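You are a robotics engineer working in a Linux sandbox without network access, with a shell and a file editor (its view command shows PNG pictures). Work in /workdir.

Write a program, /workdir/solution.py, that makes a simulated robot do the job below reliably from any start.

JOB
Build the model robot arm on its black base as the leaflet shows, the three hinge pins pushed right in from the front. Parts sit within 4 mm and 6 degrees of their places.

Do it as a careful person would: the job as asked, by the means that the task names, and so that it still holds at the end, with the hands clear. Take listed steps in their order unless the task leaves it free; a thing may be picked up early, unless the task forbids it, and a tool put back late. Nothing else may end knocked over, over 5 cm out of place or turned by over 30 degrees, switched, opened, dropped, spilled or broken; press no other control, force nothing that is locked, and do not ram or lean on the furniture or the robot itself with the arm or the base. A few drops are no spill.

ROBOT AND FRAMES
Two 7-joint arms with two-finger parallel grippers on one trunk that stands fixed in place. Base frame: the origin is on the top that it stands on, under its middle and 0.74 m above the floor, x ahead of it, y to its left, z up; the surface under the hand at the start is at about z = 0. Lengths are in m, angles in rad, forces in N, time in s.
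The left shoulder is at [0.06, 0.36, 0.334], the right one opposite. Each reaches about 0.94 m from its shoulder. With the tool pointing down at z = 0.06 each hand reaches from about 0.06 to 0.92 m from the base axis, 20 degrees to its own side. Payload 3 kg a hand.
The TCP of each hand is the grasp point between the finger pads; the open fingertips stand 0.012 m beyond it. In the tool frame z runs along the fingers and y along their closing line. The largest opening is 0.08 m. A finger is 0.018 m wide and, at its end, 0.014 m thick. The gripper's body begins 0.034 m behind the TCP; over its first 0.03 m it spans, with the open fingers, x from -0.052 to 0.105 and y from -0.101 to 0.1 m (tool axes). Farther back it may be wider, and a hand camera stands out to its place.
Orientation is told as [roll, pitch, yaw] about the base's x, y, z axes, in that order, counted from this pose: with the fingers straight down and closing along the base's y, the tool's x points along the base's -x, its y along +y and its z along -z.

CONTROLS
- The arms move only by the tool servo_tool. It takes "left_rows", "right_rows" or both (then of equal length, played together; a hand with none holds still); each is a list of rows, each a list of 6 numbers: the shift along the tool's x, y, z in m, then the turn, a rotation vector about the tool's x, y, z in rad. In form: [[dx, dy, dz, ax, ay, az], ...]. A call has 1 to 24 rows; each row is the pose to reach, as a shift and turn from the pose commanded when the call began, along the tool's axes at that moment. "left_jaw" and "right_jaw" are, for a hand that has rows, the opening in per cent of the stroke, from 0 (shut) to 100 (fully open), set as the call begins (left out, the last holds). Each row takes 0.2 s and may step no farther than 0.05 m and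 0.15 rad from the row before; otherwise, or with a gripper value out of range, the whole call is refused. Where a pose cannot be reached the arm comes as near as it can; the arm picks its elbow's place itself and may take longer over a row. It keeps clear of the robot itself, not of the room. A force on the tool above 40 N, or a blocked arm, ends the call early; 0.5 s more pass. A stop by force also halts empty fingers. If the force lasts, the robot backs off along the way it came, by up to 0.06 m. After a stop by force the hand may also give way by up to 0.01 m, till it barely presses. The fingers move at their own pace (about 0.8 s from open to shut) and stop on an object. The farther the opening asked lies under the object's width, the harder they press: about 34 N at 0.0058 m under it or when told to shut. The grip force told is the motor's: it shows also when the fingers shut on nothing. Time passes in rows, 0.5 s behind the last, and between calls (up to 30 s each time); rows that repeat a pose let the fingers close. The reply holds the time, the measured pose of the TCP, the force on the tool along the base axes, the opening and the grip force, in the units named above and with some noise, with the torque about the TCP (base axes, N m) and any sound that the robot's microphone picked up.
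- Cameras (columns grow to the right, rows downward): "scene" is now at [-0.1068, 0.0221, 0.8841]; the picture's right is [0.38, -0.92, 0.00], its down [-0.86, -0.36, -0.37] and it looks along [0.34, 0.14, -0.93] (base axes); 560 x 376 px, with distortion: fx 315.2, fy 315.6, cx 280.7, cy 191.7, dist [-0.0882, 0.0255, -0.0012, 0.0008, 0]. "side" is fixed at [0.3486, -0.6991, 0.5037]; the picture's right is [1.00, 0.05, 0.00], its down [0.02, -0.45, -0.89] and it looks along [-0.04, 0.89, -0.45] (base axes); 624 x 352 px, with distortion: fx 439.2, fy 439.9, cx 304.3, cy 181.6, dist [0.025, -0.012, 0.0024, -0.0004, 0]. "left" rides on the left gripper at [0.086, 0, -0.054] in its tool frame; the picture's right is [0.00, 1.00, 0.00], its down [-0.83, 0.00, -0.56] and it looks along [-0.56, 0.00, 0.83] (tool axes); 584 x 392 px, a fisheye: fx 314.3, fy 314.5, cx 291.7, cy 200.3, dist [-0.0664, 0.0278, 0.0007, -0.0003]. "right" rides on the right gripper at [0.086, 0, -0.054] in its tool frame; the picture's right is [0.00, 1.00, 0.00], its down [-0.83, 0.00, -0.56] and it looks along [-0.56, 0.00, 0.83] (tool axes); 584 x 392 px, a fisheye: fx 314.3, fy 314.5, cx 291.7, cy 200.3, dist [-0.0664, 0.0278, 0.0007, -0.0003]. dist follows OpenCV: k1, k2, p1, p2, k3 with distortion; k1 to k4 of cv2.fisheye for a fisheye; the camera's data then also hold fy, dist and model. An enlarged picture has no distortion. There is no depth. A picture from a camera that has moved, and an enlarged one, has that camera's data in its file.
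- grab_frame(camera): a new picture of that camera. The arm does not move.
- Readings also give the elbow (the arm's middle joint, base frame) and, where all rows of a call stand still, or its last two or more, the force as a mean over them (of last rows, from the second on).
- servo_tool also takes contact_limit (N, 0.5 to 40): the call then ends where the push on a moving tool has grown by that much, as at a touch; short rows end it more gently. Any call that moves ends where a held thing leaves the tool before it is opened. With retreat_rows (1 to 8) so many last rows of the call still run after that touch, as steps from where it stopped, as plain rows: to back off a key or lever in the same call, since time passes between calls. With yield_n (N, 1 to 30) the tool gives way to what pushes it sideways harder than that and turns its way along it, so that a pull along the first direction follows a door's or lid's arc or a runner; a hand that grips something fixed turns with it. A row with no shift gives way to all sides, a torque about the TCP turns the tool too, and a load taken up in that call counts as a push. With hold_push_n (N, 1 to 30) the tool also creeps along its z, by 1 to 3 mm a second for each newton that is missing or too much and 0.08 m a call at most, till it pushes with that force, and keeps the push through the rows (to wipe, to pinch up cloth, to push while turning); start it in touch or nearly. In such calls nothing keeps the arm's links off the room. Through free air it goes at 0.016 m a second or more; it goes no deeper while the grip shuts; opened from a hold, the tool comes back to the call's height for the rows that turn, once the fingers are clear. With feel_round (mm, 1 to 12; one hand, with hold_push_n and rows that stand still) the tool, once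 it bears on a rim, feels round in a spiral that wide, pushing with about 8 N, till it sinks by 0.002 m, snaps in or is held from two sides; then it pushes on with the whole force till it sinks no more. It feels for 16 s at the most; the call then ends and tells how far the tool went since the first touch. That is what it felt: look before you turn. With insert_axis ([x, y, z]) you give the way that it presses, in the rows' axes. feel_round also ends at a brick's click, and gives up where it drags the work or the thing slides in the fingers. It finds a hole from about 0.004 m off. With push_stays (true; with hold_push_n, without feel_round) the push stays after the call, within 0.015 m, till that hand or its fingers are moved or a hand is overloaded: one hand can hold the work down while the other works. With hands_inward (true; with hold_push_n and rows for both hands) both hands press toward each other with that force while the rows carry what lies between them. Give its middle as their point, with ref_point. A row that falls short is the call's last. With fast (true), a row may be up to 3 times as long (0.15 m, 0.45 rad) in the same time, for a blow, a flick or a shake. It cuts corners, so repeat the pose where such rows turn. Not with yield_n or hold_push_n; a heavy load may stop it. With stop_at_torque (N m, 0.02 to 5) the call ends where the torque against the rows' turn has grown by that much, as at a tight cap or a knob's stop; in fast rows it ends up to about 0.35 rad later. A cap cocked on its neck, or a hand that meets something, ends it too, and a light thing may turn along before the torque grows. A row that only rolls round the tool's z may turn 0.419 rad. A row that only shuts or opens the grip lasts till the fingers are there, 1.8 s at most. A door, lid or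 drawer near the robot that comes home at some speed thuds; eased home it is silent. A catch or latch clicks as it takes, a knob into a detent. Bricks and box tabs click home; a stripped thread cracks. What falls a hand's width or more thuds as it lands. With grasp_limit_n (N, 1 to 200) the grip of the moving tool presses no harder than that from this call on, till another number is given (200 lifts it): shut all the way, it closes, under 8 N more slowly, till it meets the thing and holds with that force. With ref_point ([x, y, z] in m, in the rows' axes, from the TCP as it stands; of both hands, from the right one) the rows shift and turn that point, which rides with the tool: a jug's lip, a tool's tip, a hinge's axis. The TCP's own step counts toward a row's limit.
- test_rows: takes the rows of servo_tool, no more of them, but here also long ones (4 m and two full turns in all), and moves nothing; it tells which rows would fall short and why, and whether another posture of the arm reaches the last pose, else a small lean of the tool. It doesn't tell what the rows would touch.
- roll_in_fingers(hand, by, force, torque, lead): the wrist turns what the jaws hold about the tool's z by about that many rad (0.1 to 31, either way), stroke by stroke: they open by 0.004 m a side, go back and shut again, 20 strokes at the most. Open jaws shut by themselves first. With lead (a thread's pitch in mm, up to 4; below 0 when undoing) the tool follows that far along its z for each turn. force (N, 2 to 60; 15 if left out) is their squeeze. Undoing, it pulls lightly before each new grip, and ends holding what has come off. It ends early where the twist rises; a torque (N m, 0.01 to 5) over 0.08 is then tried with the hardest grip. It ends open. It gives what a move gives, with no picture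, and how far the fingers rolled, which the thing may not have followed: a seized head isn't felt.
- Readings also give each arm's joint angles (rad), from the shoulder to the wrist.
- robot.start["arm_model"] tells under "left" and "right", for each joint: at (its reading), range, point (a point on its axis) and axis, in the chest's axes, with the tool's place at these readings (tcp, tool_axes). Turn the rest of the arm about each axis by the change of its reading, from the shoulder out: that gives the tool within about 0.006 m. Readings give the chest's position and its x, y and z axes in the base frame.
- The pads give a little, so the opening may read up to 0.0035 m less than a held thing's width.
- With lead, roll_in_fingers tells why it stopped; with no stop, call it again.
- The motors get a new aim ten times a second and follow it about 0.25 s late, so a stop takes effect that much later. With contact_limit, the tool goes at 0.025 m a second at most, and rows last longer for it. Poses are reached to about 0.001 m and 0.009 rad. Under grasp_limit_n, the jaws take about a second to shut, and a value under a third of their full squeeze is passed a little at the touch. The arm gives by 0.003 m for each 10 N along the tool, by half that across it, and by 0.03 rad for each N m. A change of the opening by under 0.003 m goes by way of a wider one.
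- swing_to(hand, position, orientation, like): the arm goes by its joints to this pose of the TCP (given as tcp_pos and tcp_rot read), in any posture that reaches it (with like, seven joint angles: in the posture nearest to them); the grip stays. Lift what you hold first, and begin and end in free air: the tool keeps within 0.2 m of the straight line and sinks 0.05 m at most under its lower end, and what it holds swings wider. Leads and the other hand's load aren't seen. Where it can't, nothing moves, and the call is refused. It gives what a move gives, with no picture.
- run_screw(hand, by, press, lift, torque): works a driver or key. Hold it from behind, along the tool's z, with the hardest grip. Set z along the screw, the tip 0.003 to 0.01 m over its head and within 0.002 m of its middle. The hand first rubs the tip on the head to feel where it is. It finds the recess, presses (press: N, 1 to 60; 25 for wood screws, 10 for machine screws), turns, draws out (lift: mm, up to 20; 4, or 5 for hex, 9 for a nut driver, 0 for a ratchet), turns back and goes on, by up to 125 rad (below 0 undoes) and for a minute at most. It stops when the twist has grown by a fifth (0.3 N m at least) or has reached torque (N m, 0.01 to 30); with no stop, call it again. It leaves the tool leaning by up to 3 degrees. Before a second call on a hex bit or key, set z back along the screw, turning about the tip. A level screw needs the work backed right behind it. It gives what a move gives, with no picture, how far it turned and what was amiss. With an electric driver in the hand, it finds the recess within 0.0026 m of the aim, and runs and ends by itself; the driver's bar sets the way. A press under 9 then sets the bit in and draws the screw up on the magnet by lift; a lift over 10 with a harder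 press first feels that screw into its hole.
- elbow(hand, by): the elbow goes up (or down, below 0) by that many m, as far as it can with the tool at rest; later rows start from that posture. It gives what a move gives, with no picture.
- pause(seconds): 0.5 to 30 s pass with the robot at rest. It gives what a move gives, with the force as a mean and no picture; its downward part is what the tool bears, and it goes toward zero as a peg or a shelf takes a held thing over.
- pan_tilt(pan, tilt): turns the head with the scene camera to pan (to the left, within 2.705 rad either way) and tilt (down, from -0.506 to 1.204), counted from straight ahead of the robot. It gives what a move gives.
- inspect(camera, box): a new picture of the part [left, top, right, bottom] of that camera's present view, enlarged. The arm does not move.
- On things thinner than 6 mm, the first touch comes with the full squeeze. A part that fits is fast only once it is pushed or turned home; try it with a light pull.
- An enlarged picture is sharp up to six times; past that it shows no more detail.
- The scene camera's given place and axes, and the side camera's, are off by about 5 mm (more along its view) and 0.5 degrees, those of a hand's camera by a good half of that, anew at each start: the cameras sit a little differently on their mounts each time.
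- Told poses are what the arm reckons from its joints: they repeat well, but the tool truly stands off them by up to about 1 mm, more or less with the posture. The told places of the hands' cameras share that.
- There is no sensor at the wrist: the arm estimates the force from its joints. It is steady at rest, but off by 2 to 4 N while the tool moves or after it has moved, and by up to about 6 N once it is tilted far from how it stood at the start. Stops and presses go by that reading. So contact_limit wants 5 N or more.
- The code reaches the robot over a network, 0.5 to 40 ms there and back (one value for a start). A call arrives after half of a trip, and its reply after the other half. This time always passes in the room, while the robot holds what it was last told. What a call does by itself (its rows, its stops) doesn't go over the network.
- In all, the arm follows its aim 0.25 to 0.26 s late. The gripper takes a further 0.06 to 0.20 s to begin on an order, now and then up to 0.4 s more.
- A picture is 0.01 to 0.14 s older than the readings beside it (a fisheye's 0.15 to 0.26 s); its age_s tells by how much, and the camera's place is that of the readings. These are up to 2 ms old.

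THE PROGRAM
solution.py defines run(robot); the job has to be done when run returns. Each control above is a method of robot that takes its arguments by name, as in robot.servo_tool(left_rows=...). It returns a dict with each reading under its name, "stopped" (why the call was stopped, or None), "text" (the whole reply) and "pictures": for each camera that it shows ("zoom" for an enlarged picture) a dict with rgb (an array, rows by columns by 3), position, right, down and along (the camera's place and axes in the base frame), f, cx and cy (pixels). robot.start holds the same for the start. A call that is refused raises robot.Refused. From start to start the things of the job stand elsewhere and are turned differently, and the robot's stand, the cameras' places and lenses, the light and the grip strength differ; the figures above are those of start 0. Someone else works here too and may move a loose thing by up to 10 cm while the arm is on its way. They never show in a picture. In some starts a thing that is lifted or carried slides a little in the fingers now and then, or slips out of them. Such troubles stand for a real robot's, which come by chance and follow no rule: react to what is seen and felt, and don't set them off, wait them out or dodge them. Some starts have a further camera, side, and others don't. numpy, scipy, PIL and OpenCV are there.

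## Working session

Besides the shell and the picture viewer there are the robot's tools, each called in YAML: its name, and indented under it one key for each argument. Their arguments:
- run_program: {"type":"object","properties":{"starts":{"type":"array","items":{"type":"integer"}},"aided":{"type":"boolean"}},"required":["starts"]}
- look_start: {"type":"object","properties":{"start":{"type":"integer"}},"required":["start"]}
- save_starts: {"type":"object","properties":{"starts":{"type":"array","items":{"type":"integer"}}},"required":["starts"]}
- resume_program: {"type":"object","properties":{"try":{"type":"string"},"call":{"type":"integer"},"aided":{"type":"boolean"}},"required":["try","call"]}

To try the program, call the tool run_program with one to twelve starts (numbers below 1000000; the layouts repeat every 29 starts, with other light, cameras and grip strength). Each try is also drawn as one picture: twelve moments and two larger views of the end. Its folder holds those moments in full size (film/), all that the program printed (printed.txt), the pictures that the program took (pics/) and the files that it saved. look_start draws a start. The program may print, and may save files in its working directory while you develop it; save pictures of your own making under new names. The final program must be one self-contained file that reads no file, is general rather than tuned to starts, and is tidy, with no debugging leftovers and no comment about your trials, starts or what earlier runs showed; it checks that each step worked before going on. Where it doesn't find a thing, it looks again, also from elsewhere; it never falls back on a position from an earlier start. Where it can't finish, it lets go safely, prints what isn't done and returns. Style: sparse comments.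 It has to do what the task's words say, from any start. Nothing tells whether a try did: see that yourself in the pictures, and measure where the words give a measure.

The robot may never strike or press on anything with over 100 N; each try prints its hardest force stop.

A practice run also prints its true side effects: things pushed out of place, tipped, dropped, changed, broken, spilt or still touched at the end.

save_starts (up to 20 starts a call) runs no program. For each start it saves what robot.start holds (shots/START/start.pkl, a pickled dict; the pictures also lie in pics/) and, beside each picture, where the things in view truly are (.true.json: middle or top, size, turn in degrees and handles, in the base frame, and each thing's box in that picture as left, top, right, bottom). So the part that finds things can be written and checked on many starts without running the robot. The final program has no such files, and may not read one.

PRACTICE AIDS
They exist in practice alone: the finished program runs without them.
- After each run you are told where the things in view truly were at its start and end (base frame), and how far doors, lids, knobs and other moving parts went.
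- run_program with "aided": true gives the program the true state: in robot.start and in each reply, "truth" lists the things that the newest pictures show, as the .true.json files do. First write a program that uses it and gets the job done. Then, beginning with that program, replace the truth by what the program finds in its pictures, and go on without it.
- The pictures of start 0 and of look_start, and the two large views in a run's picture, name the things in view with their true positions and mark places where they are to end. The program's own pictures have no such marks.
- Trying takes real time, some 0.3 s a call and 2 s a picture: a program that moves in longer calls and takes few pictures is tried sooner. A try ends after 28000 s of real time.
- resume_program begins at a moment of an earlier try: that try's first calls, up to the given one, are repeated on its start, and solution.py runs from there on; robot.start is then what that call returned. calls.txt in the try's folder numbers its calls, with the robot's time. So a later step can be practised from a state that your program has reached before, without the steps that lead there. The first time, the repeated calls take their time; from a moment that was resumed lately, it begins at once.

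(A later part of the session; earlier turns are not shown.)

```bash
cd /workdir && cat src/d_body.py src/e_plan.py
```

```text
# ---------------------------------------------------------------- the robot's own build

UPPER_ARM, FORE_ARM, WRIST_TO_TCP = np.array([[0.0825, 0, 0.316], [-0.0825, 0, 0.384], [-0.088, 0, 0.207]])
FINGERS_DOWN = np.diag([-1.0, 1.0, -1.0])
STROKE = 80 * MM

# balls (x, y, z, radius in mm) that cover each link of the right arm; the left arm is its mirror image
LINKS = (
    ((0, 0, -170, 58), (0, -5, -115, 58), (0, -30, -60, 58), (0, -35, 0, 58), (0, -72, 0, 57)),
    ((0, 35, 0, 58), (0, 72, 0, 57), (0, 30, 60, 58), (0, 5, 115, 58), (0, 0, 170, 57)),
    ((0, 0, 215, 57), (25, 15, 262, 57), (82, 28, 316, 54), (82, 58, 316, 52), (55, 35, 290, 54)),
    ((0, -28, 0, 54), (0, -58, 0, 52), (-35, -32, 35, 54), (-75, -8, 70, 56), (-82, 0, 115, 56)),
    ((0, 0, -220, 56), (0, 40, -185, 42), (0, 72, -150, 32), (0, 85, -110, 28), (0, 88, -70, 30), (0, 80, -25, 40),
     (0, 78, 0, 50), (0, 40, 0, 50)),
    ((0, -8, 0, 50), (-45, 0, -5, 48), (-88, 0, -38, 46), (-88, 0, 0, 48), (-88, 0, 45, 46)),
    ((0, 0, -135, 48),),
)
FOOT = ((0, 0, 105, 62), (0, 0, 50, 72), (-50, 0, 75, 66), (-100, 0, 60, 62), (-10, 62, 15, 34), (-10, -62, 15, 34),
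        (-65, 58, 15, 34), (-65, -58, 15, 34), (-120, 50, 15, 34), (-120, -50, 15, 34), (40, 30, 10, 36),
        (40, -30, 10, 36), (12, 0, 111, 88))
MAST = ([(0, 0, 20, 62), (0, 0, 65, 40)] + [(x, 0, 95, 36) for x in range(-120, 61, 36)]
        + [(-0.3 * h, 0, 100 + h, 45) for h in range(30, 331, 50)] + [(-100, 0, z, 55) for z in range(480, 900, 70)]
        + [(-110, 0, 890, 90)])
HAND_BALLS = ([(0, y, -52, 27) for y in range(-84, 85, 28)] + [(0, y, -80, 36) for y in range(-74, 75, 37)]
              + [(93, 0, -66, 26), (58, 0, -84, 20), (-38, 0, -64, 28), (0, -58, -122, 38), (0, 72, -120, 32),
                 (0, 0, -115, 46)])
FINGER_BALLS = ((0, 7, 4, 14), (0, 9, -12, 15), (0, 12, -27, 17))
HAND_SOLIDS = [
    Solid([(x * s, y * t, z) for x, y, z in ((18, 99, -34), (23, 101, -45), (31, 101, -75), (31, 98, -100))
           for s in (-1, 1) for t in (-1, 1)]),
    box((-53, -20), 16, (-82, -46)), box((76, 106), 14, (-84, -48)),
    prism([(20, -102), (20, -84), (80, -64), (90, -82)], 1, (-14, 14)), lathe([(45, -135), (45, -100)])]
FINGER = [(x * s, y, z) for x, z, ys in ((9, 12, (0, 14)), (10.5, -20, (0, 23)), (10.5, -34, (0, 23)))
          for y in ys for s in (-1, 1)]
HAND_SKIN = np.vstack([s.skin(12 * MM) for s in HAND_SOLIDS])
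FINGER_SKIN = Solid(FINGER).skin(6 * MM)
MIRROR = np.array([1, -1, 1])


def both_fingers(points, width):
    points = points + [0, width / 2, 0]
    return np.vstack([points, points * MIRROR])


def hand_skin(width):
    return np.vstack([both_fingers(FINGER_SKIN, width), HAND_SKIN])


def hand_corners(width):
    return np.vstack([both_fingers(FINGER_SKIN[::6], width), HAND_SKIN[::8]]
                     + [solid.corners for solid in HAND_SOLIDS[:3]])


def hand_shape(width):
    fingers = both_fingers((np.array(FINGER) * [1.1, 1.05, 1] + [0, -0.5, 0.8]) * MM, width).reshape(2, -1, 3) / MM
    shape = Hider(HAND_SOLIDS[:2] + [Solid(f) for f in fingers])
    shape.width = width  # dev
    return shape


def hand_balls(width, side):
    body, finger = np.array(HAND_BALLS) * MM, np.array(FINGER_BALLS) * MM
    fingers = np.c_[both_fingers(finger[:, :3], width), np.tile(finger[:, 3], 2)]
    return np.vstack([body * [1, side, 1, 1], fingers])


def carried(poses, points):
    return points @ np.swapaxes(poses[..., :3, :3], -1, -2) + poses[..., None, :3, 3]


class Arm:
    """The kinematics of one arm; joint angles come in arrays of one posture a row."""

    def __init__(self, start, name):
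        model = start["arm_model"][name]
        self.name, self.shunned = name, []
        self.low, self.high = np.array(model["range"]).T
        self.shoulder = np.array(model["point"][0]) + start["chest position"]
        self.side = np.sign(model["axis"][0][2])
        self.signs = np.where(np.arange(7) % 2, 1, self.side)
        self.links = [np.array(link) * MM * [1, self.side, 1, 1] for link in LINKS]
        self.radii = np.concatenate([link[:, 3] for link in self.links])
        self.owner = np.concatenate([[k] * len(link) for k, link in enumerate(self.links)])
        self.foot = np.array(FOOT) * MM + [*self.shoulder[:2], 0, 0]
        self.column = np.vstack([self.foot, [[*self.shoulder - h * EZ, 70 * MM] for h in (0, 0.055, 0.11, 0.17)]])

    def frames(self, q):
        q = np.atleast_2d(q) * self.signs
        R = [rz(q[:, 0])]
        for i in range(1, 7):
            R.append(R[-1] @ (ry if i % 2 else rz)(q[:, i]))
        shoulder = np.broadcast_to(self.shoulder, (len(q), 3))
        elbow = shoulder + R[2] @ UPPER_ARM
        wrist = elbow + R[3] @ FORE_ARM
        T = np.zeros((len(q), 7, 4, 4))
        T[..., :3, :3], T[..., 3, 3] = np.stack(R, 1), 1
        T[..., :3, 3] = np.stack([shoulder] * 3 + [elbow, wrist, wrist, wrist + R[5] @ WRIST_TO_TCP], 1)
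        return T

    def tool(self, q):
        return self.frames(q)[0, 6]

    def balls(self, q, gear):
        """Middles (postures, balls) and radii of the balls of the arm and of the gear on its tool."""
        frames = self.frames(q)
        middles = [carried(frames[:, k], link[:, :3]) for k, link in enumerate(self.links)]
        return np.concatenate(middles + [carried(frames[:, 6], gear[:, :3])], 1), np.r_[self.radii, gear[:, 3]]

    def filled(self, q, gear, margin=10 * MM):
        middles, radii = self.balls(q, gear)
        return np.vstack([np.c_[middles.reshape(-1, 3), np.tile(radii + margin, len(middles))], self.foot])

    def slack(self, q):
        return np.minimum(q - self.low, self.high - q).min(-1)

    def solve(self, poses, samples=48):
        """Postures that put the tool at the poses, for many angles of the last joint, and the pose each is for."""
        poses = np.reshape(poses, (-1, 4, 4))
        index = np.repeat(np.arange(len(poses)), samples)
        q7 = np.tile(np.linspace(self.low[6] + 0.1, self.high[6] - 0.1, samples), len(poses)) * self.side
        R6 = poses[index, :3, :3] @ rz(-q7)
        reach = poses[index, :3, 3] - R6 @ WRIST_TO_TCP - self.shoulder
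        a, b = np.linalg.norm(UPPER_ARM), np.linalg.norm(FORE_ARM)
        cos4 = (dot(reach, reach) - a * a - b * b) / (2 * a * b)
        q4 = (np.arccos(np.clip(cos4, -1, 1)) + np.arctan2(UPPER_ARM[0], UPPER_ARM[2])
              - np.arctan2(FORE_ARM[0], FORE_ARM[2]))
        in4, in6 = ry(-q4) @ UPPER_ARM + FORE_ARM, np.einsum("nji,nj->ni", R6, reach)
        sin5 = -in6[:, 1] / in4[:, 0]
        ok = (abs(cos4) < 0.985) & (abs(sin5) < 1)
        q7, R6, q4, in4, in6, q5 = q7[ok], R6[ok], q4[ok], in4[ok], in6[ok], np.arcsin(sin5[ok])
        found = []
        for q5 in (q5, np.copysign(np.pi, q5) - q5):
            q6 = np.arctan2(in4[:, 0] * np.cos(q5), in4[:, 2]) - np.arctan2(in6[:, 0], in6[:, 2])
            q6 = (q6 + 1.8) % (2 * np.pi) - 1.8
            R3 = R6 @ ry(-q6) @ rz(-q5) @ ry(-q4)
            for s in (1, -1):
                q1, q3 = np.arctan2(s * R3[:, 1, 2], s * R3[:, 0, 2]), np.arctan2(s * R3[:, 2, 1], -s * R3[:, 2, 0])
                found.append(np.c_[q1, s * np.arccos(np.clip(R3[:, 2, 2], -1, 1)), q3, q4, q5, q6, q7] * self.signs)
        q = np.vstack(found)
        inside = self.slack(q) > 0.06
        return q[inside], np.tile(index[ok], 4)[inside]

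    def jacobian(self, frames):
        axes = np.where((np.arange(7) % 2)[:, None], frames[..., :3, 1], frames[..., :3, 2]) * self.signs[:, None]
        return np.concatenate([np.cross(axes, frames[:, 6:, :3, 3] - frames[..., :3, 3]), axes], 2).swapaxes(1, 2)

    def follow(self, q, poses):
        """The postures that rows through these poses lead to, and whether they get there with ease."""
        q, trail, ok = np.atleast_2d(q), [], True
        for T in poses:
            before = q
            for _ in range(2):
                frames = self.frames(q)
                error = np.c_[T[:3, 3] - frames[:, 6, :3, 3], rotvec(T[:3, :3] @ frames[:, 6, :3, :3].swapaxes(1, 2))]
                J = self.jacobian(frames)
                q = q + (np.linalg.solve(J @ J.swapaxes(1, 2) + 1e-5 * np.eye(6), error[..., None]) * J).sum(1)
            ok = ok & (abs(error).max(1) < 0.006) & (abs(q - before).max(1) < 0.3) & (self.slack(q) > 0.05)
            trail.append(q)
        return np.stack(trail, 1), ok

    def nimbleness(self, q):
        """Small near postures from which the tool cannot move every way."""
        J = self.jacobian(self.frames(q)) * np.array([1, 1, 1, 0.3, 0.3, 0.3])[:, None]
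        return np.linalg.svd(J, compute_uv=False)[:, -1]


# ---------------------------------------------------------------- free space

AMPLE = 40 * MM


class Part:
    def __init__(self, kind, T, step=None):
        self.kind, self.T, self.step = kind, T, step
        self.moves, self.due, self.examined = 0, None, len(kind.twins) == 1

    @property
    def middle(self):
        return apply(self.T, self.kind.shape.middle)

    @property
    def corners(self):
        return apply(self.T, self.kind.shape.corners)

    def same(self, kind, T):
        shift, angle = gap(self.T, kind.nearest(T, self.T))
        return kind is self.kind and shift < 10 * MM and angle < 20 * DEG


class Table:
    """How far it is to the things on the table other than the kit, given a map of how high they may be."""
    CELL, LAYER = 4 * MM, 8 * MM
    X, Y, Z = np.arange(-0.24, 1.0, CELL), np.arange(-1.0, 1.16, CELL), np.arange(0, 0.62, LAYER)
    CELLS = np.stack(np.meshgrid(X, Y, [0.0], indexing="ij"), -1)[:, :, 0]
    LEVELS = np.array([0, 16, 40, 70, 100, 140, 180, 225, 275, 370, 480, 1500]) * MM

    def __init__(self, height):
        self.field = np.full((len(self.Z), *height.shape), 255, np.uint8)
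        for floor, level in zip(self.LEVELS, self.LEVELS[1:]):
            away = cv2.distanceTransform((height <= floor).astype(np.uint8), cv2.DIST_L2, 5).clip(0, 1000) * self.CELL
            for k in np.flatnonzero(self.Z < level + 0.13):
                if k == 0 or self.Z[k] > level:
                    layer = (np.hypot(away, max(self.Z[k] - level, 0)) / MM).clip(0, 255).astype(np.uint8)
                np.minimum(self.field[k], layer, out=self.field[k])

    @classmethod
    def index(cls, x, y):
        return tuple(((v - axis[0]) / cls.CELL + 0.5).clip(0, len(axis) - 1).astype(int)
                     for v, axis in ((x, cls.X), (y, cls.Y)))

    def room(self, x, y, z):
        layer = (z / self.LAYER + 0.5).clip(0, len(self.Z) - 1).astype(int)
        return np.minimum(self.field[(layer, *self.index(x, y))] * MM, z)


class Obstacles:
    """The table and solids; each solid is taken as a box whose upright edges may be rounded."""

    def __init__(self, table, placed):
        self.table = table
        self.axes = np.reshape([T[:3, :3] for _, T in placed], (-1, 3, 3))
        self.middles = np.reshape([apply(T, solid.middle) for solid, T in placed], (-1, 3))
        self.halves = np.reshape([solid.half for solid, _ in placed], (-1, 3))
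        self.roundings = [solid.rounding for solid, _ in placed]
        self.extents = np.einsum("nij,nj->ni", abs(self.axes), self.halves)

    def room(self, points, radii=0.0, ample=AMPLE):
        xyz = np.ascontiguousarray(points.reshape(-1, 3).T)
        reach = ample + np.max(radii)
        room = self.table.room(*xyz) if self.table else np.full(xyz.shape[1], reach)
        lows, highs = self.middles - self.extents - reach, self.middles + self.extents + reach
        for k in np.flatnonzero(((lows < xyz.max(1)) & (highs > xyz.min(1))).all(1)):
            i = np.flatnonzero((xyz[2] < highs[k, 2]) & (xyz[1] > lows[k, 1]) & (xyz[1] < highs[k, 1])
                               & (xyz[0] > lows[k, 0]) & (xyz[0] < highs[k, 0]))
            if len(i):
                u, v, w = abs(self.axes[k].T @ (xyz[:, i] - self.middles[k, :, None])) - self.halves[k, :, None]
                r = self.roundings[k]
                room[i] = np.minimum(room[i], past_corner(past_corner(u + r, v + r) - r, w))
        return np.minimum(room.reshape(points.shape[:-1]) - radii, ample)


def past_corner(u, v):
    far = np.maximum(u, v)
    return np.where(np.minimum(u, v) > 0, np.sqrt(u * u + v * v), far)


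def placed(parts):
    return [(solid, part.T) for part in parts for solid in part.kind.shape.solids]


def between_balls(points, radii, others, other_radii):
    points, others = points.astype(np.float32), others.astype(np.float32)
    square = dot(points, points)[..., None, :] - 2 * others @ points.swapaxes(-1, -2) + dot(others, others)[..., None]
    return (np.sqrt(np.maximum(square, 0)) - other_radii[:, None].astype(np.float32)).min(-2) - radii


def moved_balls(T, balls):
    return np.c_[apply(T, balls[:, :3]), balls[:, 3]]


def load_balls(shape, T):
    """Balls that cover a shape at T."""
    balls = []
    for solid in shape.solids:
        counts = np.ceil(solid.half / (11 * MM)).astype(int)
        cell = solid.half / counts
        for index in np.ndindex(*counts):
            balls.append([*(solid.middle - solid.half + (2 * np.array(index) + 1) * cell), 0.85 * np.linalg.norm(cell)])
    return moved_balls(T, np.array(balls))


class Space:
    """What one arm has to keep clear of: obstacles, the rest of the robot, and itself."""
    LEVERS = np.array([0.75, 0.75, 0.5, 0.55, 0.25, 0.28, 0.14])

    def __init__(self, arm, obstacles, robot_balls):
        self.arm, self.obstacles, self.shy = arm, obstacles, 12 * MM
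        self.others = np.vstack([robot_balls, (np.array(MAST) - [0, 0, 0, 8]) * MM])

    def room(self, q, gear, touching=False):
        """Clearance of each ball of the arm and of the gear on its tool; touching gear may near the obstacles."""
        arm, n = self.arm, len(self.arm.radii)
        (points, radii), owner = arm.balls(q, gear), np.r_[arm.owner, [7] * len(gear)]
        room = np.full(points.shape[:2], AMPLE)
        span = slice(5, n if touching else None)
        room[:, span] = self.obstacles.room(points[:, span], radii[span])
        own = between_balls(points, radii, self.others[:, :3], self.others[:, 3])
        low = owner >= 4
        own[:, low] = np.minimum(own[:, low], between_balls(points[:, low], radii[low], arm.foot[:, :3], arm.foot[:, 3]))
        for moving, fixed in (((owner == 4) & (np.arange(len(owner)) > 21), owner <= 1),
                              (owner >= 5, owner <= 2), (owner == 7, (owner == 3) | (np.arange(len(owner)) == 20))):
            gaps = between_balls(points[:, moving], radii[moving], points[:, fixed], radii[fixed])
            own[:, moving] = np.minimum(own[:, moving], gaps)
        return np.minimum(room, own - self.shy)

    def route(self, start, goal, gear, margin, known=()):
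        """Postures to swing through from start to goal, or None; the known postures are tried first."""
        ends = np.array([start, goal])
        tight = self.room(ends, gear) - 2 * MM

        def length(a, b):
            return np.linalg.norm((a - b) * self.LEVERS, axis=-1)

        def free(q):
            ramp = 0.1 * np.maximum(length(q[:, None], ends) - 0.02, 0)
            need = np.minimum((tight + ramp[..., None]).min(1), margin)
            return (self.room(q, gear) >= need).all(1)

        def farthest(a, b):
            q = np.linspace(a, b, int(length(a, b) / 0.012) + 2)
            ok = free(q[::4])
            ok = free(q) if ok.all() else free(q[:4 * ok.argmin() + 1])
            return b if ok.all() else q[max(ok.argmin() - 3, 0)]

        def grow(tree, q):
            chain = tree[length(np.array([c[-1] for c in tree]), q).argmin()]
            end = farthest(chain[-1], q)
            if end is q or length(end, chain[-1]) > 0.02:
                tree.append(chain := chain + [end])
            return chain

        def vias():
            yield from [goal, *known]
            rng = np.random.default_rng(int(margin / MM))
            for sigma in np.repeat([0.15, 0.25, 0.4, 0.6, 0.9, 1.2], 2):
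                q = start + rng.uniform(-0.1, 1.1, (60, 1)) * (goal - start) + rng.normal(0, sigma, (60, 7))
                q = np.clip(q, self.arm.low + 0.1, self.arm.high - 0.1)
                q = q[free(q)]
                yield from q[np.argsort(length(q, start) + length(q, goal))[:12]]

        trees = [[start]], [[goal]]
        for via, side in ((via, side) for via in vias() for side in (0, 1)):
            one = grow(trees[side], via)
            two = grow(trees[1 - side], one[-1])
            if one[-1] is two[-1]:
                rest, path = (one + two[-2::-1])[::1 - 2 * side], [start]
                while len(rest) > 1:
                    rest = rest[next(k for k in range(len(rest))[::-1] if k == 1 or farthest(rest[0], rest[k]) is rest[k]):]
                    path.append(rest[0])
                return self.split(path)
        return None

    def split(self, path):
        """Cuts a path into swings along which the tool keeps near a straight line."""
        out = []
        for a, b in zip(path, path[1:]):
            p = self.arm.frames(np.linspace(a, b, 17))[:, 6, :3, 3]
            astray = np.linalg.norm(p - np.linspace(p[0], p[-1], 17), axis=1).max()
            if astray > 0.14 or p[:, 2].min() < min(p[0, 2], p[-1, 2]) - 0.03:
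                out += self.split([a, (a + b) / 2, b])
            else:
                out.append(b)
        return out


# ---------------------------------------------------------------- grips and reaches

PAD_MIDDLE = 3.5 * MM
PAD = np.array([(x, 0, z) for x in np.linspace(-8, 8, 17) for z in np.linspace(-4, 11, 9)]) * MM
SKEWS = np.array([0, -12, 12, -24, 24, -36, 36]) * DEG
EASY = np.array([0, 0.1, 0, 2.0, 0, 1.05, -0.785])


def shortfall(value, enough):
    return np.maximum(1 - value / enough, 0) ** 2


class Grip:
    """The tool's pose in a part's frame."""

    def __init__(self, T, width, cost=0.0):
        self.T, self.width, self.cost = T, width, cost


@functools.cache
def grips_of(kind):
    grips, known = [], np.zeros((1, 4, 4))
    for pinch in kind.pinches:
        found = []
        for angle in np.arange(0, 360, 5 if kind.round else 10) * DEG:
            z = turn(pinch.axis * angle) @ (EX if pinch.axis[2] else EZ)
            for y in (pinch.axis, -pinch.axis):
                T = pose(np.c_[np.cross(y, z), y, z], pinch.middle - PAD_MIDDLE * z)
                if (kind.shape.distance(apply(T, both_fingers(FINGER_SKIN, pinch.width + 2 * MM))).min() > 0.5 * MM
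                        and kind.shape.distance(apply(T, HAND_SKIN)).min() > 5 * MM):
                    found.append((T, (kind.shape.distance(apply(T, both_fingers(PAD, pinch.width))) < 0.4 * MM).mean()))
        best = max((touch for _, touch in found), default=0)
        for T, touch in found:
            if touch > 0.7 * best and abs(known - T).max((1, 2)).min() > 1e-4:
                grips.append(Grip(T, pinch.width, pinch.cost + 0.5 * (1 - touch / best)))
                known = np.vstack([known, kind.turns @ T])
    return grips


def skewed(tools, skew):
    """Tool poses turned about the upright through their pads."""
    tools, pads = tools.copy(), tools[..., :3, 3] + PAD_MIDDLE * tools[..., :3, 2]
    tools[..., :3, :3] = rz(skew) @ tools[..., :3, :3]
    tools[..., :3, 3] = pads - PAD_MIDDLE * tools[..., :3, 2]
    return tools


def span(width, skew):
    """How far apart the pads stand on a part that lies askew between them."""
    return width / np.cos(skew) + 20 * MM * np.tan(abs(skew))


def skew_cost(skew):
    return (skew != 0) * 1.5 + 3 * abs(skew)


def lean_cost(poses):
    lean = np.arccos(np.clip(-poses[..., 2, 2], -1, 1))
    return np.where(lean < 101 * DEG, 0.35 * (lean / (45 * DEG)) ** 2, np.inf)


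def posture_cost(arm, q):
    away = (q * arm.signs - EASY) * [0.1, 0.15, 0.2, 0.1, 0.15, 0.12, 0.1]
    return dot(away, away) + shortfall(arm.slack(q), 0.35)


def straight(A, B, step=20 * MM):
    shift, angle = gap(A, B)
    n = max(1, int(np.ceil(max(shift / step, angle / 0.1))))
    return [blend(A, B, (k + 1) / n) for k in range(n)]


def through(poses, step):
    return [poses[0]] + [T for A, B in zip(poses, poses[1:]) for T in straight(A, B, step)]


class Reach:
    """A swing to the start of a trail of postures, then straight moves through before, T and after."""

    def __init__(self, before, T, after, opening, skew, trails, costs):
        self.before, self.T, self.after, self.opening, self.skew = before, T, after, opening, skew
        self.trails, self.costs, self.cost, self.trail = trails, costs, costs.min(), trails[costs.argmin()]


def squeeze_cost(room):
    """The cost of the room (poses, points) left round the fingers and round the hand's body."""
    fingers, body = room
    cost = 0.6 * shortfall(fingers, 6 * MM) + 2 * shortfall(body, 18 * MM)
    return np.where((fingers > MM) & (body > 4 * MM), cost, np.inf)


class Visit:
    """Ways for a hand to take a part at a pose, or to put it there; outward is the shift that frees the part.

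    costs holds an estimate for each grip and each turn of the part; improve makes a grip's best one firmer."""

    def __init__(self, space, part, outward, taking, grips=None, askew=False):
        self.space, self.obstacles, self.part, self.outward, self.taking = space, space.obstacles, part, outward, taking
        self.grips = grips or grips_of(part.kind)
        self.own = np.array([grip.cost for grip in self.grips])
        self.tools = (part.T @ part.kind.turns) @ np.array([grip.T for grip in self.grips])[:, None]
        self.itself = Obstacles(None, placed([part]))
        skews = SKEWS if askew and not part.kind.round and part.kind is not RING else SKEWS[:1]
        self.skews = np.repeat(skews, self.tools.shape[1])
        self.tools = np.concatenate([skewed(self.tools, skew) for skew in skews], 1)
        self.extra = np.broadcast_to(skew_cost(self.skews), self.tools.shape[:2])
        for T in space.arm.shunned:
            off = self.tools - T
            self.extra = self.extra + 1.5 * np.exp(-(off[..., :3, :3] ** 2).sum((2, 3)) / 0.4 - (off[..., 3] ** 2).sum(2) / 0.002)
        self.costs = lean_cost(self.tools) + 0.4 + self.extra
        self.least, self.stage, self.reaches = self.costs.min(1), np.zeros(len(self.grips), int), {}

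    def squeeze(self, poses, points, fingers):
        room = self.obstacles.room(carried(poses, points), ample=18 * MM)
        return squeeze_cost((room[:, :fingers].min(1), room[:, fingers:].min(1)))

    def arm_cost(self, q, gear):
        arm, room = self.space.arm, self.space.room(q, gear, True).min(1)
        return (posture_cost(arm, q) + np.where(room > 0, 1.5 * shortfall(room, 30 * MM), np.inf)
                + 2 * shortfall(arm.nimbleness(q), 0.09))

    def improve(self, g, most):
        """Works on grip g if it has not passed stage most yet; tells whether it did."""
        grip, costs, arm = self.grips[g], self.costs[g], self.space.arm
        live, k = np.flatnonzero(np.isfinite(costs)), costs.argmin()
        if self.stage[g] > most or (g, k) in self.reaches:
            return False
        if self.stage[g] == 0:
            costs[live] += self.squeeze(self.tools[g, live], hand_corners(grip.width + 7 * MM), 2 * len(FINGER_SKIN[::6]))
        elif self.stage[g] == 1:
            q, index = arm.solve(self.tools[g, live], 20 if len(live) > 2 else 48)
            least = np.full(len(live), np.inf)
            if len(q):
                np.minimum.at(least, index, self.arm_cost(q, hand_balls(grip.width, arm.side)))
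            costs[live] += least - 0.45
        else:
            reach = self.reaches[g, k] = self.reach(self.tools[g, k], grip, self.skews[k])
            costs[k] = reach.cost - 0.4 + self.extra[g, k] if reach else np.inf
        self.least[g], self.stage[g] = costs.min(), min(self.stage[g] + 1, 2)
        return True

    def hand_cost(self, poses, width, empty):
        """The cost of passing through these poses with the fingers that far apart."""
        poses, skin = np.array(through(poses, 13 * MM)), hand_skin(width)
        if empty and self.itself.room(carried(poses, skin), ample=2 * MM).min() < 1.5 * MM:
            return np.inf
        return self.squeeze(poses, skin, 2 * len(FINGER_SKIN)).max()

    def loaded_path(self, T, grip):
        """The way from T out into free air with the part in the hand, and its cost."""
        free = shifted(T, self.outward)
        cost, best = self.hand_cost([T, free], grip.width, False), (np.inf, None)
        load = load_balls(self.part.kind.shape, free @ inv(grip.T))
        hand = moved_balls(free, hand_balls(grip.width, 1))
        back = -T[:3, 2]
        for k, way in enumerate((unit(self.outward), back, EZ, unit(back * [1, 1, 0.1])) if cost < np.inf else ()):
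            shifts = np.linspace(0, 40 * MM, 4)[:, None, None] * way
            room = self.obstacles.room(load[:, :3] + shifts, load[:, 3]).min(1)
            end = min(room[-1], self.obstacles.room(hand[:, :3] + shifts[-1], hand[:, 3]).min())
            extra = 0.05 * k + 0.6 * shortfall(end, 25 * MM)
            if room.min() > min(room[0] - MM, 5 * MM) and cost + extra < best[0] - 0.05:
                away = shifted(free, shifts[-1, 0])
                total = max(cost, self.hand_cost([free, away], grip.width, False)) + extra
                best = min(best, (total, [free, away]), key=lambda b: b[0])
        return best

    def empty_path(self, T, width):
        """The way from T out into free air with open fingers, their opening, and its cost."""
        best = (np.inf, None, None)
        for k, way in enumerate((-T[:3, 2], unit(self.outward), EZ)):
            for spare, extra in ((9, 0), (6, 0.1), (3.5, 0.35)):
                if extra + 0.2 * k < best[0] - 0.1:
                    opening, away = min(width + 2 * spare * MM, STROKE), shifted(T, 75 * MM * way)
                    total = self.hand_cost([T, away], opening, True) + extra + 0.2 * k
                    best = min(best, (total, [away], opening), key=lambda b: b[0])
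        return best

    def reach(self, T, grip, skew):
        if skew:
            swept = apply(T @ inv(grip.T), self.part.kind.shape.points[::10])
            if self.obstacles.room(np.c_[swept[:, :2], np.maximum(swept[:, 2], 8 * MM)]).min() < 3 * MM:
                return None
        first, loaded = self.loaded_path(T, grip)
        second, empty, opening = self.empty_path(T, span(grip.width, skew)) if loaded else (np.inf, None, None)
        if not empty:
            return None
        before, after = (empty, loaded) if self.taking else (loaded[::-1], empty)
        arm, gear = self.space.arm, hand_balls(opening, self.space.arm.side)
        q = arm.solve(before[0])[0]
        costs = self.arm_cost(q, gear) if len(q) else np.array([np.inf])
        if costs.min() == np.inf:
            return None
        trails, ok = arm.follow(q[np.argsort(costs)[:min(14, np.isfinite(costs).sum())]],
                                through(before + [T] + after, 30 * MM))
        if not ok.any():
            return None
        costs = self.arm_cost(trails[ok].reshape(-1, 7), gear).reshape(ok.sum(), -1).max(1)
        costs += max(first, second) + 0.3 * min(first, second) + lean_cost(T)
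        return Reach(before, T, after, opening, skew, trails[ok], costs) if costs.min() < np.inf else None


class Transfer:
    """One grip for the visits of a leg: to take a part, to put it somewhere, or both."""

    def __init__(self, leg, g):
        self.hand, self.grip, self.part, self.goal = leg[0].space.arm, leg[0].grips[g], leg[0].part, leg[-1].part
        take, put = self.take, self.put = [v.reaches[g, v.costs[g].argmin()] for v in (leg[0], leg[-1])]
        if len(leg) > 1:
            costs = take.costs[:, None] + put.costs + 0.06 * abs(take.trails[:, None, -1] - put.trails[:, 0]).sum(2)
            i, k = np.unravel_index(costs.argmin(), costs.shape)
            take.trail, put.trail = take.trails[i], put.trails[k]
        else:
            put.trail = put.trails[np.argmin(put.costs + 0.06 * abs(put.trails[:, 0] - self.hand.q).sum(1))]


def cheapest(options, limit):
    """The cost and the transfers of the best option; an option is an extra cost and the legs to go one by one."""

    def totals(leg):
        return leg[0].own + sum(visit.least for visit in leg)

    def total(n):
        return options[n][0] + sum(totals(leg).min() for leg in options[n][1])

    queue = sorted((total(n), n) for n in range(len(options)))
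    while queue and queue[0][0] < limit:
        cost, n = queue[0]
        chosen = [(leg, totals(leg).argmin()) for leg in options[n][1]]
        if total(n) <= cost and not any(visit.improve(g, stage) for stage in range(3)
                                        for leg, g in chosen[::-1] for visit in leg[::-1]):
            return total(n), [Transfer(leg, g) for leg, g in chosen]
        heapq.heapreplace(queue, (total(n), n))
    return np.inf, None
```

```bash
cd /workdir && cat src/f_hand.py src/g_survey.py
```

```text
# ---------------------------------------------------------------- hands and cameras

MOUNT = pose(np.array([[0, 1, 0], [-0.8279, 0, -0.5609], [-0.5609, 0, 0.8279]]).T, (0.086, 0, -0.054))


class Mishap(Exception):
    """Something did not go as planned; the step starts again from what is there now."""


class Unfinished(Exception):
    """The job cannot be done."""


def camera_pose(data):
    R = Rotation.from_matrix(np.array([data["right"], data["down"], data["along"]]).T).as_matrix()
    return pose(R, data["position"])


class Camera:
    """told is the pose that the robot reports; told @ fix is where the camera really sits."""

    def __init__(self, robot, name):
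        self.robot, self.name, self.lens = robot, name, robot.start["pictures"][name]
        self.size = np.array(self.lens["rgb"].shape[1::-1])
        self.told, self.fix = camera_pose(self.lens), np.eye(4)

    @property
    def eye(self):
        return (self.told @ self.fix)[:3, 3]

    def turn(self, pan, tilt):
        self.robot.pan_tilt(pan=pan, tilt=tilt)

    def pixels(self, points):
        lens, v = self.lens, apply(inv(self.told @ self.fix), points)
        side = np.hypot(v[:, 0], v[:, 1]) + 1e-9
        angle, k = np.arctan2(side, v[:, 2]), lens["dist"]
        if lens.get("model") == "fisheye":
            r = angle * np.polyval([*k[::-1], 1], angle ** 2)
        else:
            r = np.tan(np.minimum(angle, 1.0))
            r *= 1 + k[0] * r ** 2 + k[1] * r ** 4
        return lens["f"] * v[:, :2] * (r / side)[:, None] + (lens["cx"], lens["cy"])

    def shows(self, points):
        uv = self.pixels(points)
        return ((uv > 0) & (uv < self.size)).all(1)

    def enlarged(self, middle, half):
        half = np.clip(half, self.size.min() / 12, self.size / 2 - 1)
        middle = np.clip(middle, half + 0.5, self.size - half - 0.5)
        reply = self.robot.inspect(camera=self.name, box=np.r_[middle - half, middle + half].tolist())
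        data = reply["pictures"]["zoom"]
        self.told = camera_pose(data)
        return Picture(data["rgb"], self.told @ self.fix, data["f"], (data["cx"], data["cy"]))

    def zoom(self, points, border):
        """An enlarged picture of the place where the points are."""
        uv = self.pixels(points).clip(0, self.size)
        border *= self.lens["f"] / np.linalg.norm(points.mean(0) - self.eye)
        return self.enlarged((uv.min(0) + uv.max(0)) / 2, np.ptp(uv, axis=0) / 2 + border)

    def overview(self, low, high, pixel=0.8 * MM):
        """Enlarged pictures of the table from low to high, joined as if the camera looked straight down."""
        self.told = camera_pose(self.robot.grab_frame(camera=self.name)["pictures"][self.name])
        width, height = ((np.array(high) - low) / pixel).astype(int)
        whole = Picture(np.zeros((height, width, 3), np.float32), pose(rx(np.pi), self.eye), self.eye[2] / pixel,
                        (self.eye[:2] - (low[0], high[1])) * (1, -1) / pixel)
        whole.blind = np.ones((height, width), bool)
        ground = self.pixels(whole.ground(np.mgrid[:width:25, :height:25].reshape(2, -1).T))
        tiles = (4, 4) if self.name == "scene" else (3, 2)
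        half = self.size / tiles / 2
        for index in np.ndindex(*tiles):
            middle = (2 * np.array(index) + 1) * half
            if (abs(ground - middle) < half).all(1).any():
                tile = self.enlarged(middle, 1.06 * half)
                warp = tile.matrix @ np.linalg.inv(whole.matrix)
                rgba = cv2.warpPerspective(np.dstack([tile.rgb, np.full_like(tile.rgb[..., 0], 255)]), warp, (width, height),
                                           flags=cv2.INTER_LINEAR | cv2.WARP_INVERSE_MAP)
                fresh, shared = (rgba[..., 3] == 255) & whole.blind, (rgba[..., 3] == 255) & ~whole.blind
                gain = np.median((whole.rgb[shared] + 1) / (rgba[shared, :3] + 1.0), axis=0) if shared.sum() > 99 else 1
                whole.rgb[fresh], whole.blind[fresh] = rgba[fresh, :3] * gain, False
        whole.rgb *= 130 / np.median(whole.rgb[~whole.blind, 1])
        return whole


class Hand(Arm):
    def __init__(self, robot, name):
        super().__init__(robot.start, name)
        self.robot, self.camera = robot, Camera(robot, name)
        self.held = self.grip = None
        self.opening, self.way_out, self.reach = STROKE, [], None
        self.read(robot.start)
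        self.aim = self.T

    def read(self, reply):
        name = self.name
        self.T = pose(Rotation.from_euler("xyz", reply[name + "_tcp_rot"]).as_matrix() @ FINGERS_DOWN,
                      reply[name + "_tcp_pos"])
        self.q, self.width = np.array(reply[name + "_joint angles"]), reply[name + "_grip_width"]
        self.force = np.array(reply.get(name + "_mean force", reply[name + "_contact_force"]))
        self.camera.told = self.T @ MOUNT
        if self.held:
            self.held.T = self.T @ inv(self.grip.T)
        return reply["stopped"]

    @property
    def gear(self):
        balls = hand_balls(self.width, self.side)
        return np.vstack([balls, load_balls(self.held.kind.shape, inv(self.grip.T))]) if self.held else balls

    def rows(self, poses):
        steps = inv(self.aim) @ np.array(poses)
        return {self.name + "_rows": np.c_[steps[:, :3, 3], rotvec(steps[:, :3, :3])].tolist()}

    def reaches(self, poses):
        return "fall short" not in self.robot.test_rows(**self.rows(poses))["text"]

    def play(self, poses, opening=None, **options):
        """Moves through poses, one a row; returns why it was stopped, if it was."""
        if opening is not None:
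            options[self.name + "_jaw"] = float(np.clip(100 * opening / STROKE, 0, 100))
        for k in range(0, len(poses), 24):
            reply = self.robot.servo_tool(**self.rows(poses[k:k + 24]), **options)
            stopped = self.read(reply) or ("out of reach" if "out of reach" in reply["text"] else None)
            note("play", self.name, len(poses[k:k + 24]), options, "err", twist_to(poses[k:k + 24][-1], self.T, self.T[:3, 3]) * 1e3, "F", self.force, "w", self.width, stopped or "", odd(reply))  # dev
            self.aim = self.T if stopped else poses[k:k + 24][-1]
            if stopped:
                return stopped
        return None

    def move(self, *poses, step=20 * MM, **options):
        stopped = self.play(through([self.aim, *poses], step)[1:], **options)
        if stopped:
            raise Mishap(f"the {self.name} hand did not get through: {stopped}")

    def settle(self, T, away):
        """Comes to T by a last step long enough for the motors to take it in full."""
        self.move(twisted(T, np.r_[2.4 * MM * away, 0.024 * away], T[:3, 3]), T, step=12 * MM)

    def rest(self):
        self.read(self.robot.pause(seconds=0.5))

    def open(self, opening):
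        self.held, self.opening = None, opening
        self.play([self.aim], opening)

    def shut(self, part, grip):
        self.play([self.aim], 0.0)
        self.held, self.grip = part, grip
        if not self.holds:
            raise Mishap(f"the {part.kind.name} is not in the grip")

    @property
    def holds(self):
        return self.held is not None and -5 * MM < self.width - self.grip.width < 4 * MM

    def back_out(self):
        """Returns to free air from a tight place."""
        poses, self.way_out = self.way_out, []
        if poses:
            self.move(*poses, step=10 * MM)
        self.reach = None

    def swing(self, q, halvings=3):
        T = self.tool(q)
        angles = Rotation.from_matrix(T[:3, :3] @ FINGERS_DOWN).as_euler("xyz")
        try:
            reply = self.robot.swing_to(hand=self.name, position=T[:3, 3].tolist(), orientation=angles.tolist(),
                                        like=q.tolist())
        except self.robot.Refused:
            note("halved", halvings, self.name, self.q.round(3).tolist(), q.round(3).tolist())  # dev
            if not halvings:
                raise
            for via in ((self.q + q) / 2, q):
                self.swing(via, halvings - 1)
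            return
        stopped = self.read(reply)
        self.aim = self.T if stopped else T
        note("swing", self.name, "t", reply["time"], "dq", (self.q - q).round(2), "err", twist_to(T, self.T, self.T[:3, 3]) * 1e3, stopped or "")  # dev
        if stopped:
            raise Mishap(f"the {self.name} arm was stopped: {stopped}")


# ---------------------------------------------------------------- finding things on the table

# log(red / green) and log(blue / green), counted from those of the wood
HUES = {"wood": (0, 0), "grey": (-0.19, 0.27), "teal": (-0.7, 0.28), "blue": (-0.55, 0.68), "yellow": (-0.05, -0.62),
        "red": (0.62, 0.1)}
ON_TABLE = spread([10, 10, 1.0], [0.3, 0.3, 10])
SHRINK = 2


def disc(radius):
    return cv2.getStructuringElement(cv2.MORPH_ELLIPSE, (2 * radius + 1,) * 2)


def fill(mask, uv, value=1):
    cv2.fillConvexPoly(mask, cv2.convexHull(np.round(np.clip(uv, -2e4, 2e4)).astype(np.int32)), value)


@functools.cache
def headings(kind, stance):
    """The different poses of a part that lies in one of its stances, turned about the upright."""
    poses = np.array(spins(24 * int(np.ceil(kind.shape.radius / (45 * MM))))) @ kind.stances[stance]
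    traces = np.einsum("aij,btij->abt", poses[:, :3, :3], (poses[:, None] @ kind.turns)[..., :3, :3]).max(2)
    return poses[~np.tril(traces > 2.9999, -1).any(1)]


def bulky(mask, size):
    return cv2.morphologyEx(mask.astype(np.uint8), cv2.MORPH_OPEN, np.ones((size | 1, size | 1), np.uint8)) > 0


class Overview:
    """A picture of the table from above with its pixels sorted by colour; the robot's balls and solids hide some."""

    def __init__(self, camera, picture, balls, solids):
        self.camera, self.picture, self.told = camera, picture, camera.told
        self.in_camera = inv(camera.told @ camera.fix) @ picture.T
        hidden = picture.blind.astype(np.uint8)
        rim = np.c_[circle(1, 16), np.zeros(16)]
        for *middle, radius in balls:
            points = middle + (radius + 4 * MM) * 1.05 * rim @ swing_between(EZ, unit(picture.eye - middle)).T
            if points[:, 2].max() < picture.eye[2] - 0.03:
                fill(hidden, picture.project(points))
        for points in solids:
            fill(hidden, picture.project(points[points[:, 2] < picture.eye[2] - 0.005]))
        picture.blind = hidden > 0
        self.seen = ~picture.blind[::SHRINK, ::SHRINK]
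        log = np.log(cv2.GaussianBlur(picture.rgb.astype(np.float32), (0, 0), 1)[::SHRINK, ::SHRINK] + 6)
        hue = log[..., ::2] - log[..., 1:2]
        known = hue[self.seen]
        warmth = known[:, 0] - known[:, 1]
        known = known[np.linalg.norm(known - np.median(known[warmth > np.percentile(warmth, 70)], 0), axis=1) < 0.12]
        away = np.linalg.norm((hue - np.median(known, 0))[..., None, :] - np.float32(list(HUES.values())), axis=3)
        self.hue = away.argmin(2)
        self.wood = self.seen & (away[..., 0] < 0.11)
        light, share = (cv2.blur(np.float32(v), (99, 99)) for v in (self.wood * log[..., 1], self.wood))
        self.light = log[..., 1] - light / (share + 1e-6)
        self.wood &= self.light > -0.8
        self.top = np.zeros(self.wood.shape, np.uint8)
        bare = cv2.morphologyEx(self.wood.astype(np.uint8), cv2.MORPH_OPEN, disc(3))
        fill(self.top, cv2.findNonZero(bare)[:, 0] if bare.any() else np.zeros((1, 2)))
        self.top[cv2.dilate(bulky(bare == 0, 99).astype(np.uint8), disc(3)) > 0] = 0

    def realign(self):
        self.picture.T = self.told @ self.camera.fix @ self.in_camera

    def pixels(self, points):
        return self.picture.project(points) / SHRINK

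    def cover(self, parts):
        mask = np.zeros(self.wood.shape, np.uint8)
        for solid, T in placed(parts):
            fill(mask, self.pixels(apply(T, solid.corners)))
        return cv2.dilate(mask, disc(1)) > 0

    def evidence(self, colour, parts):
        """Two layers: has the colour, and is not wood; 1 for yes, -1 for no, 0 where something may hide it."""
        number = lambda name: list(HUES).index(name if name in HUES else "grey")
        like = self.hue == number(colour)
        if colour == "black":
            like = like & (self.light < -0.45) | (self.hue == 0) & ~self.wood & (self.light < -0.8)
        elif colour == "white":
            like &= self.light > -0.1
        known = self.seen.copy()
        for k in range(1, len(HUES)):
            known &= ~((self.hue == k) & self.cover([p for p in parts if number(p.kind.shape.solids[0].colour) == k]))
        return np.dstack([np.where(like, 1, -1) * known, np.where(self.wood, -1, 1) * self.seen]).astype(np.float32)

    def match(self, kind, T, evidence, reach):
        """How well the part's silhouette agrees with the evidence at best within reach, and at which pose."""
        first, eye = kind.shape.solids[0], apply(inv(T), self.picture.eye)
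        solids = sorted(kind.shape.solids, key=lambda solid: -np.linalg.norm(solid.middle - eye))
        corners = [self.pixels(apply(T, solid.corners)) for solid in solids]
        low = np.floor(np.vstack(corners).min(0)).astype(int) - 5
        size = np.vstack(corners).max(0).astype(int) + 6 - low
        inside, whole = np.zeros((2, *size[::-1]), np.uint8)
        for solid, uv in zip(solids, corners):
            fill(whole, uv - low)
            fill(inside, uv - low, int(solid.colour == first.colour))
        ring = cv2.dilate(whole, disc(4)) - cv2.dilate(whole, disc(1))
        kernel = np.float32(np.dstack([0.5 * inside / inside.sum() - 0.3 * ring / ring.sum(), 0.2 * whole / whole.sum()]))
        scale = self.picture.pixel(apply(T, first.middle)) * SHRINK
        n = int(reach / scale)
        window = cv2.warpAffine(evidence, np.float32([[1, 0, n - low[0]], [0, 1, n - low[1]]]), tuple(size + 2 * n),
                                flags=cv2.INTER_NEAREST)
        _, score, _, (u, v) = cv2.minMaxLoc(cv2.matchTemplate(window, kernel, cv2.TM_CCORR))
        return score, shifted(T, scale * np.array([u - n, n - v, 0]))

    def fitted(self, kind, T, others, reach, **options):
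        corners = apply(T, kind.shape.corners)
        picture = self.picture.cut(corners, reach + 8 * MM)
        hiders = [(p.kind.shape, p.T) for p in others] + [(k.shape, T @ slot) for k, slot in kind.slots]
        return fit([Guess(kind.shape, T, ON_TABLE)], [View(picture, in_the_way(hiders, picture.eye, corners))], reach, **options)

    def belief(self, kind, guess, evidence):
        """From 0 to 1, how well edges and colours bear a fitted part out; few edges count for less."""
        edges = (guess.score() * guess.seen + 0.45 * 12) / (guess.seen + 12)
        return edges * np.clip(self.match(kind, guess.T, evidence, 0)[0] / 0.45, 0, 1)

    def find(self, kind, parts, fallen, refuted):
        """The best new sighting of a part, as laid out or fallen over: its belief and its pose."""
        first = kind.shape.solids[0]
        evidence = self.evidence(first.colour, parts)
        patches = cv2.morphologyEx((evidence[..., 0] > 0).astype(np.uint8), cv2.MORPH_CLOSE, disc(2))
        depth = cv2.distanceTransform(patches, cv2.DIST_L2, 3) * self.top
        pixel = self.picture.pixel(np.zeros(3)) * SHRINK
        rough = []
        for _ in range(40):
            _, deepest, _, seed = cv2.minMaxLoc(depth)
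            if deepest * pixel < min(0.3 * np.sort(first.half)[1], 7 * MM):
                break
            cv2.circle(depth, seed, int(max(kind.shape.radius / pixel, 1.5 * deepest)), 0, -1)
            for stance in range(1, len(kind.stances)) if fallen else (0,):
                for T in headings(kind, stance):
                    middle = apply(T, first.middle)
                    T = shifted(T, self.picture.ground(np.array(seed) * SHRINK, middle[2]) - middle)
                    rough.append(self.match(kind, T, evidence, kind.shape.radius))
        taken = Obstacles(None, placed(parts))
        rough = [r for r in rough if r[0] > 0.3 and taken.room(apply(r[1], kind.shape.points[::25])).min() > -5 * MM]
        rough = sorted(rough, key=lambda r: -r[0])[:30]
        slots = [Part(k, p.T @ slot) for p in parts for k, slot in p.kind.slots if k is kind and not fallen]
        rough += [self.match(kind, slot.T, evidence, 0) for slot in slots]
        quick = [(agree, self.fitted(kind, T, parts, 5 * MM, count=120, finest=5 * MM)) for agree, T in rough if agree > 0.3]
        quick = [(agree + g.score(), g.T) for agree, g in quick if not any(p.same(kind, g.T) for p in parts + refuted)]
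        close = [self.fitted(kind, T, parts, 3 * MM) for _, T in sorted(quick, key=lambda q: -q[0])[:4]]
        found = [(self.belief(kind, g, evidence) + 0.1 * any(slot.same(kind, g.T) for slot in slots), g.T) for g in close]
        return max(found, key=lambda f: f[0], default=(0.0, None))

    def misses(self, part, others):
        """Whether the picture shows that a part is no longer where it was."""
        points = apply(part.T, part.kind.shape.points[::20])
        if self.picture.shows(points).mean() < 0.6:
            return False
        guess = self.fitted(part.kind, part.T, others, 4 * MM)
        alone = self.fitted(part.kind, part.T, [], 4 * MM, finest=4 * MM)
        evidence = self.evidence(part.kind.shape.solids[0].colour, others)
        note("   still", part.kind.name, guess.seen, alone.seen, self.belief(part.kind, guess, evidence))  # dev
        return guess.seen > 0.5 * alone.seen and self.belief(part.kind, guess, evidence) < 0.55

    def under_cells(self, mask, level=0.0):
        uv = self.pixels(Table.CELLS + level * EZ).astype(np.float32)
        return cv2.remap(mask.astype(np.uint8), uv[..., 0], uv[..., 1], cv2.INTER_NEAREST) > 0


def heights(sights, parts, small):
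    """How high things other than the parts may stand on each cell of the table; small ones no higher than small."""
    x, y = Table.CELLS[..., 0], Table.CELLS[..., 1]
    height, seen, wood = np.full(x.shape, small), np.zeros(x.shape, bool), np.zeros(x.shape, bool)
    for sight in sights:
        bare = bulky(sight.wood, 3)
        clear = bare | (cv2.dilate(sight.cover(parts).astype(np.uint8), disc(2)) > 0)
        clear = ~bulky(~clear, 3) & sight.seen
        seen |= sight.under_cells(sight.seen)
        wood |= sight.under_cells(bare)
        for level in Table.LEVELS[Table.LEVELS < small]:
            free = sight.under_cells(clear, level)
            height[free] = np.minimum(height[free], level)
    wood = bulky(wood, 9)
    height[~bulky((height > 0) & seen, 3)] = 0
    aside = np.maximum(y - y[wood].max(), y[wood].min() - y)
    # a wide thing on the table is a leaflet, which leans back from its front edge
    boards = bulky((height > 0) & seen & (aside < 0) & (x > 0.3) & (x < x[wood].max()), 25)
    behind = cv2.dilate(np.cumsum(boards, axis=0).astype(np.float32), np.ones((1, 21))) * Table.CELL
    height[~seen] = np.where(x > 0.34, 0.275, 0.016)[~seen]
    sloping = (height > 0) & (cv2.dilate(boards.astype(np.uint8), disc(10)) > 0)
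    height[sloping] = np.maximum(height, np.minimum(1.9 * behind, 0.275))[sloping]
    height[aside > 0] = np.maximum(height, np.where((x > 0.34) & (aside > 0.06), 0.48, 0.14))[aside > 0]
    height[x > x[wood].max() - 5 * MM] = 1.5
    return height
```

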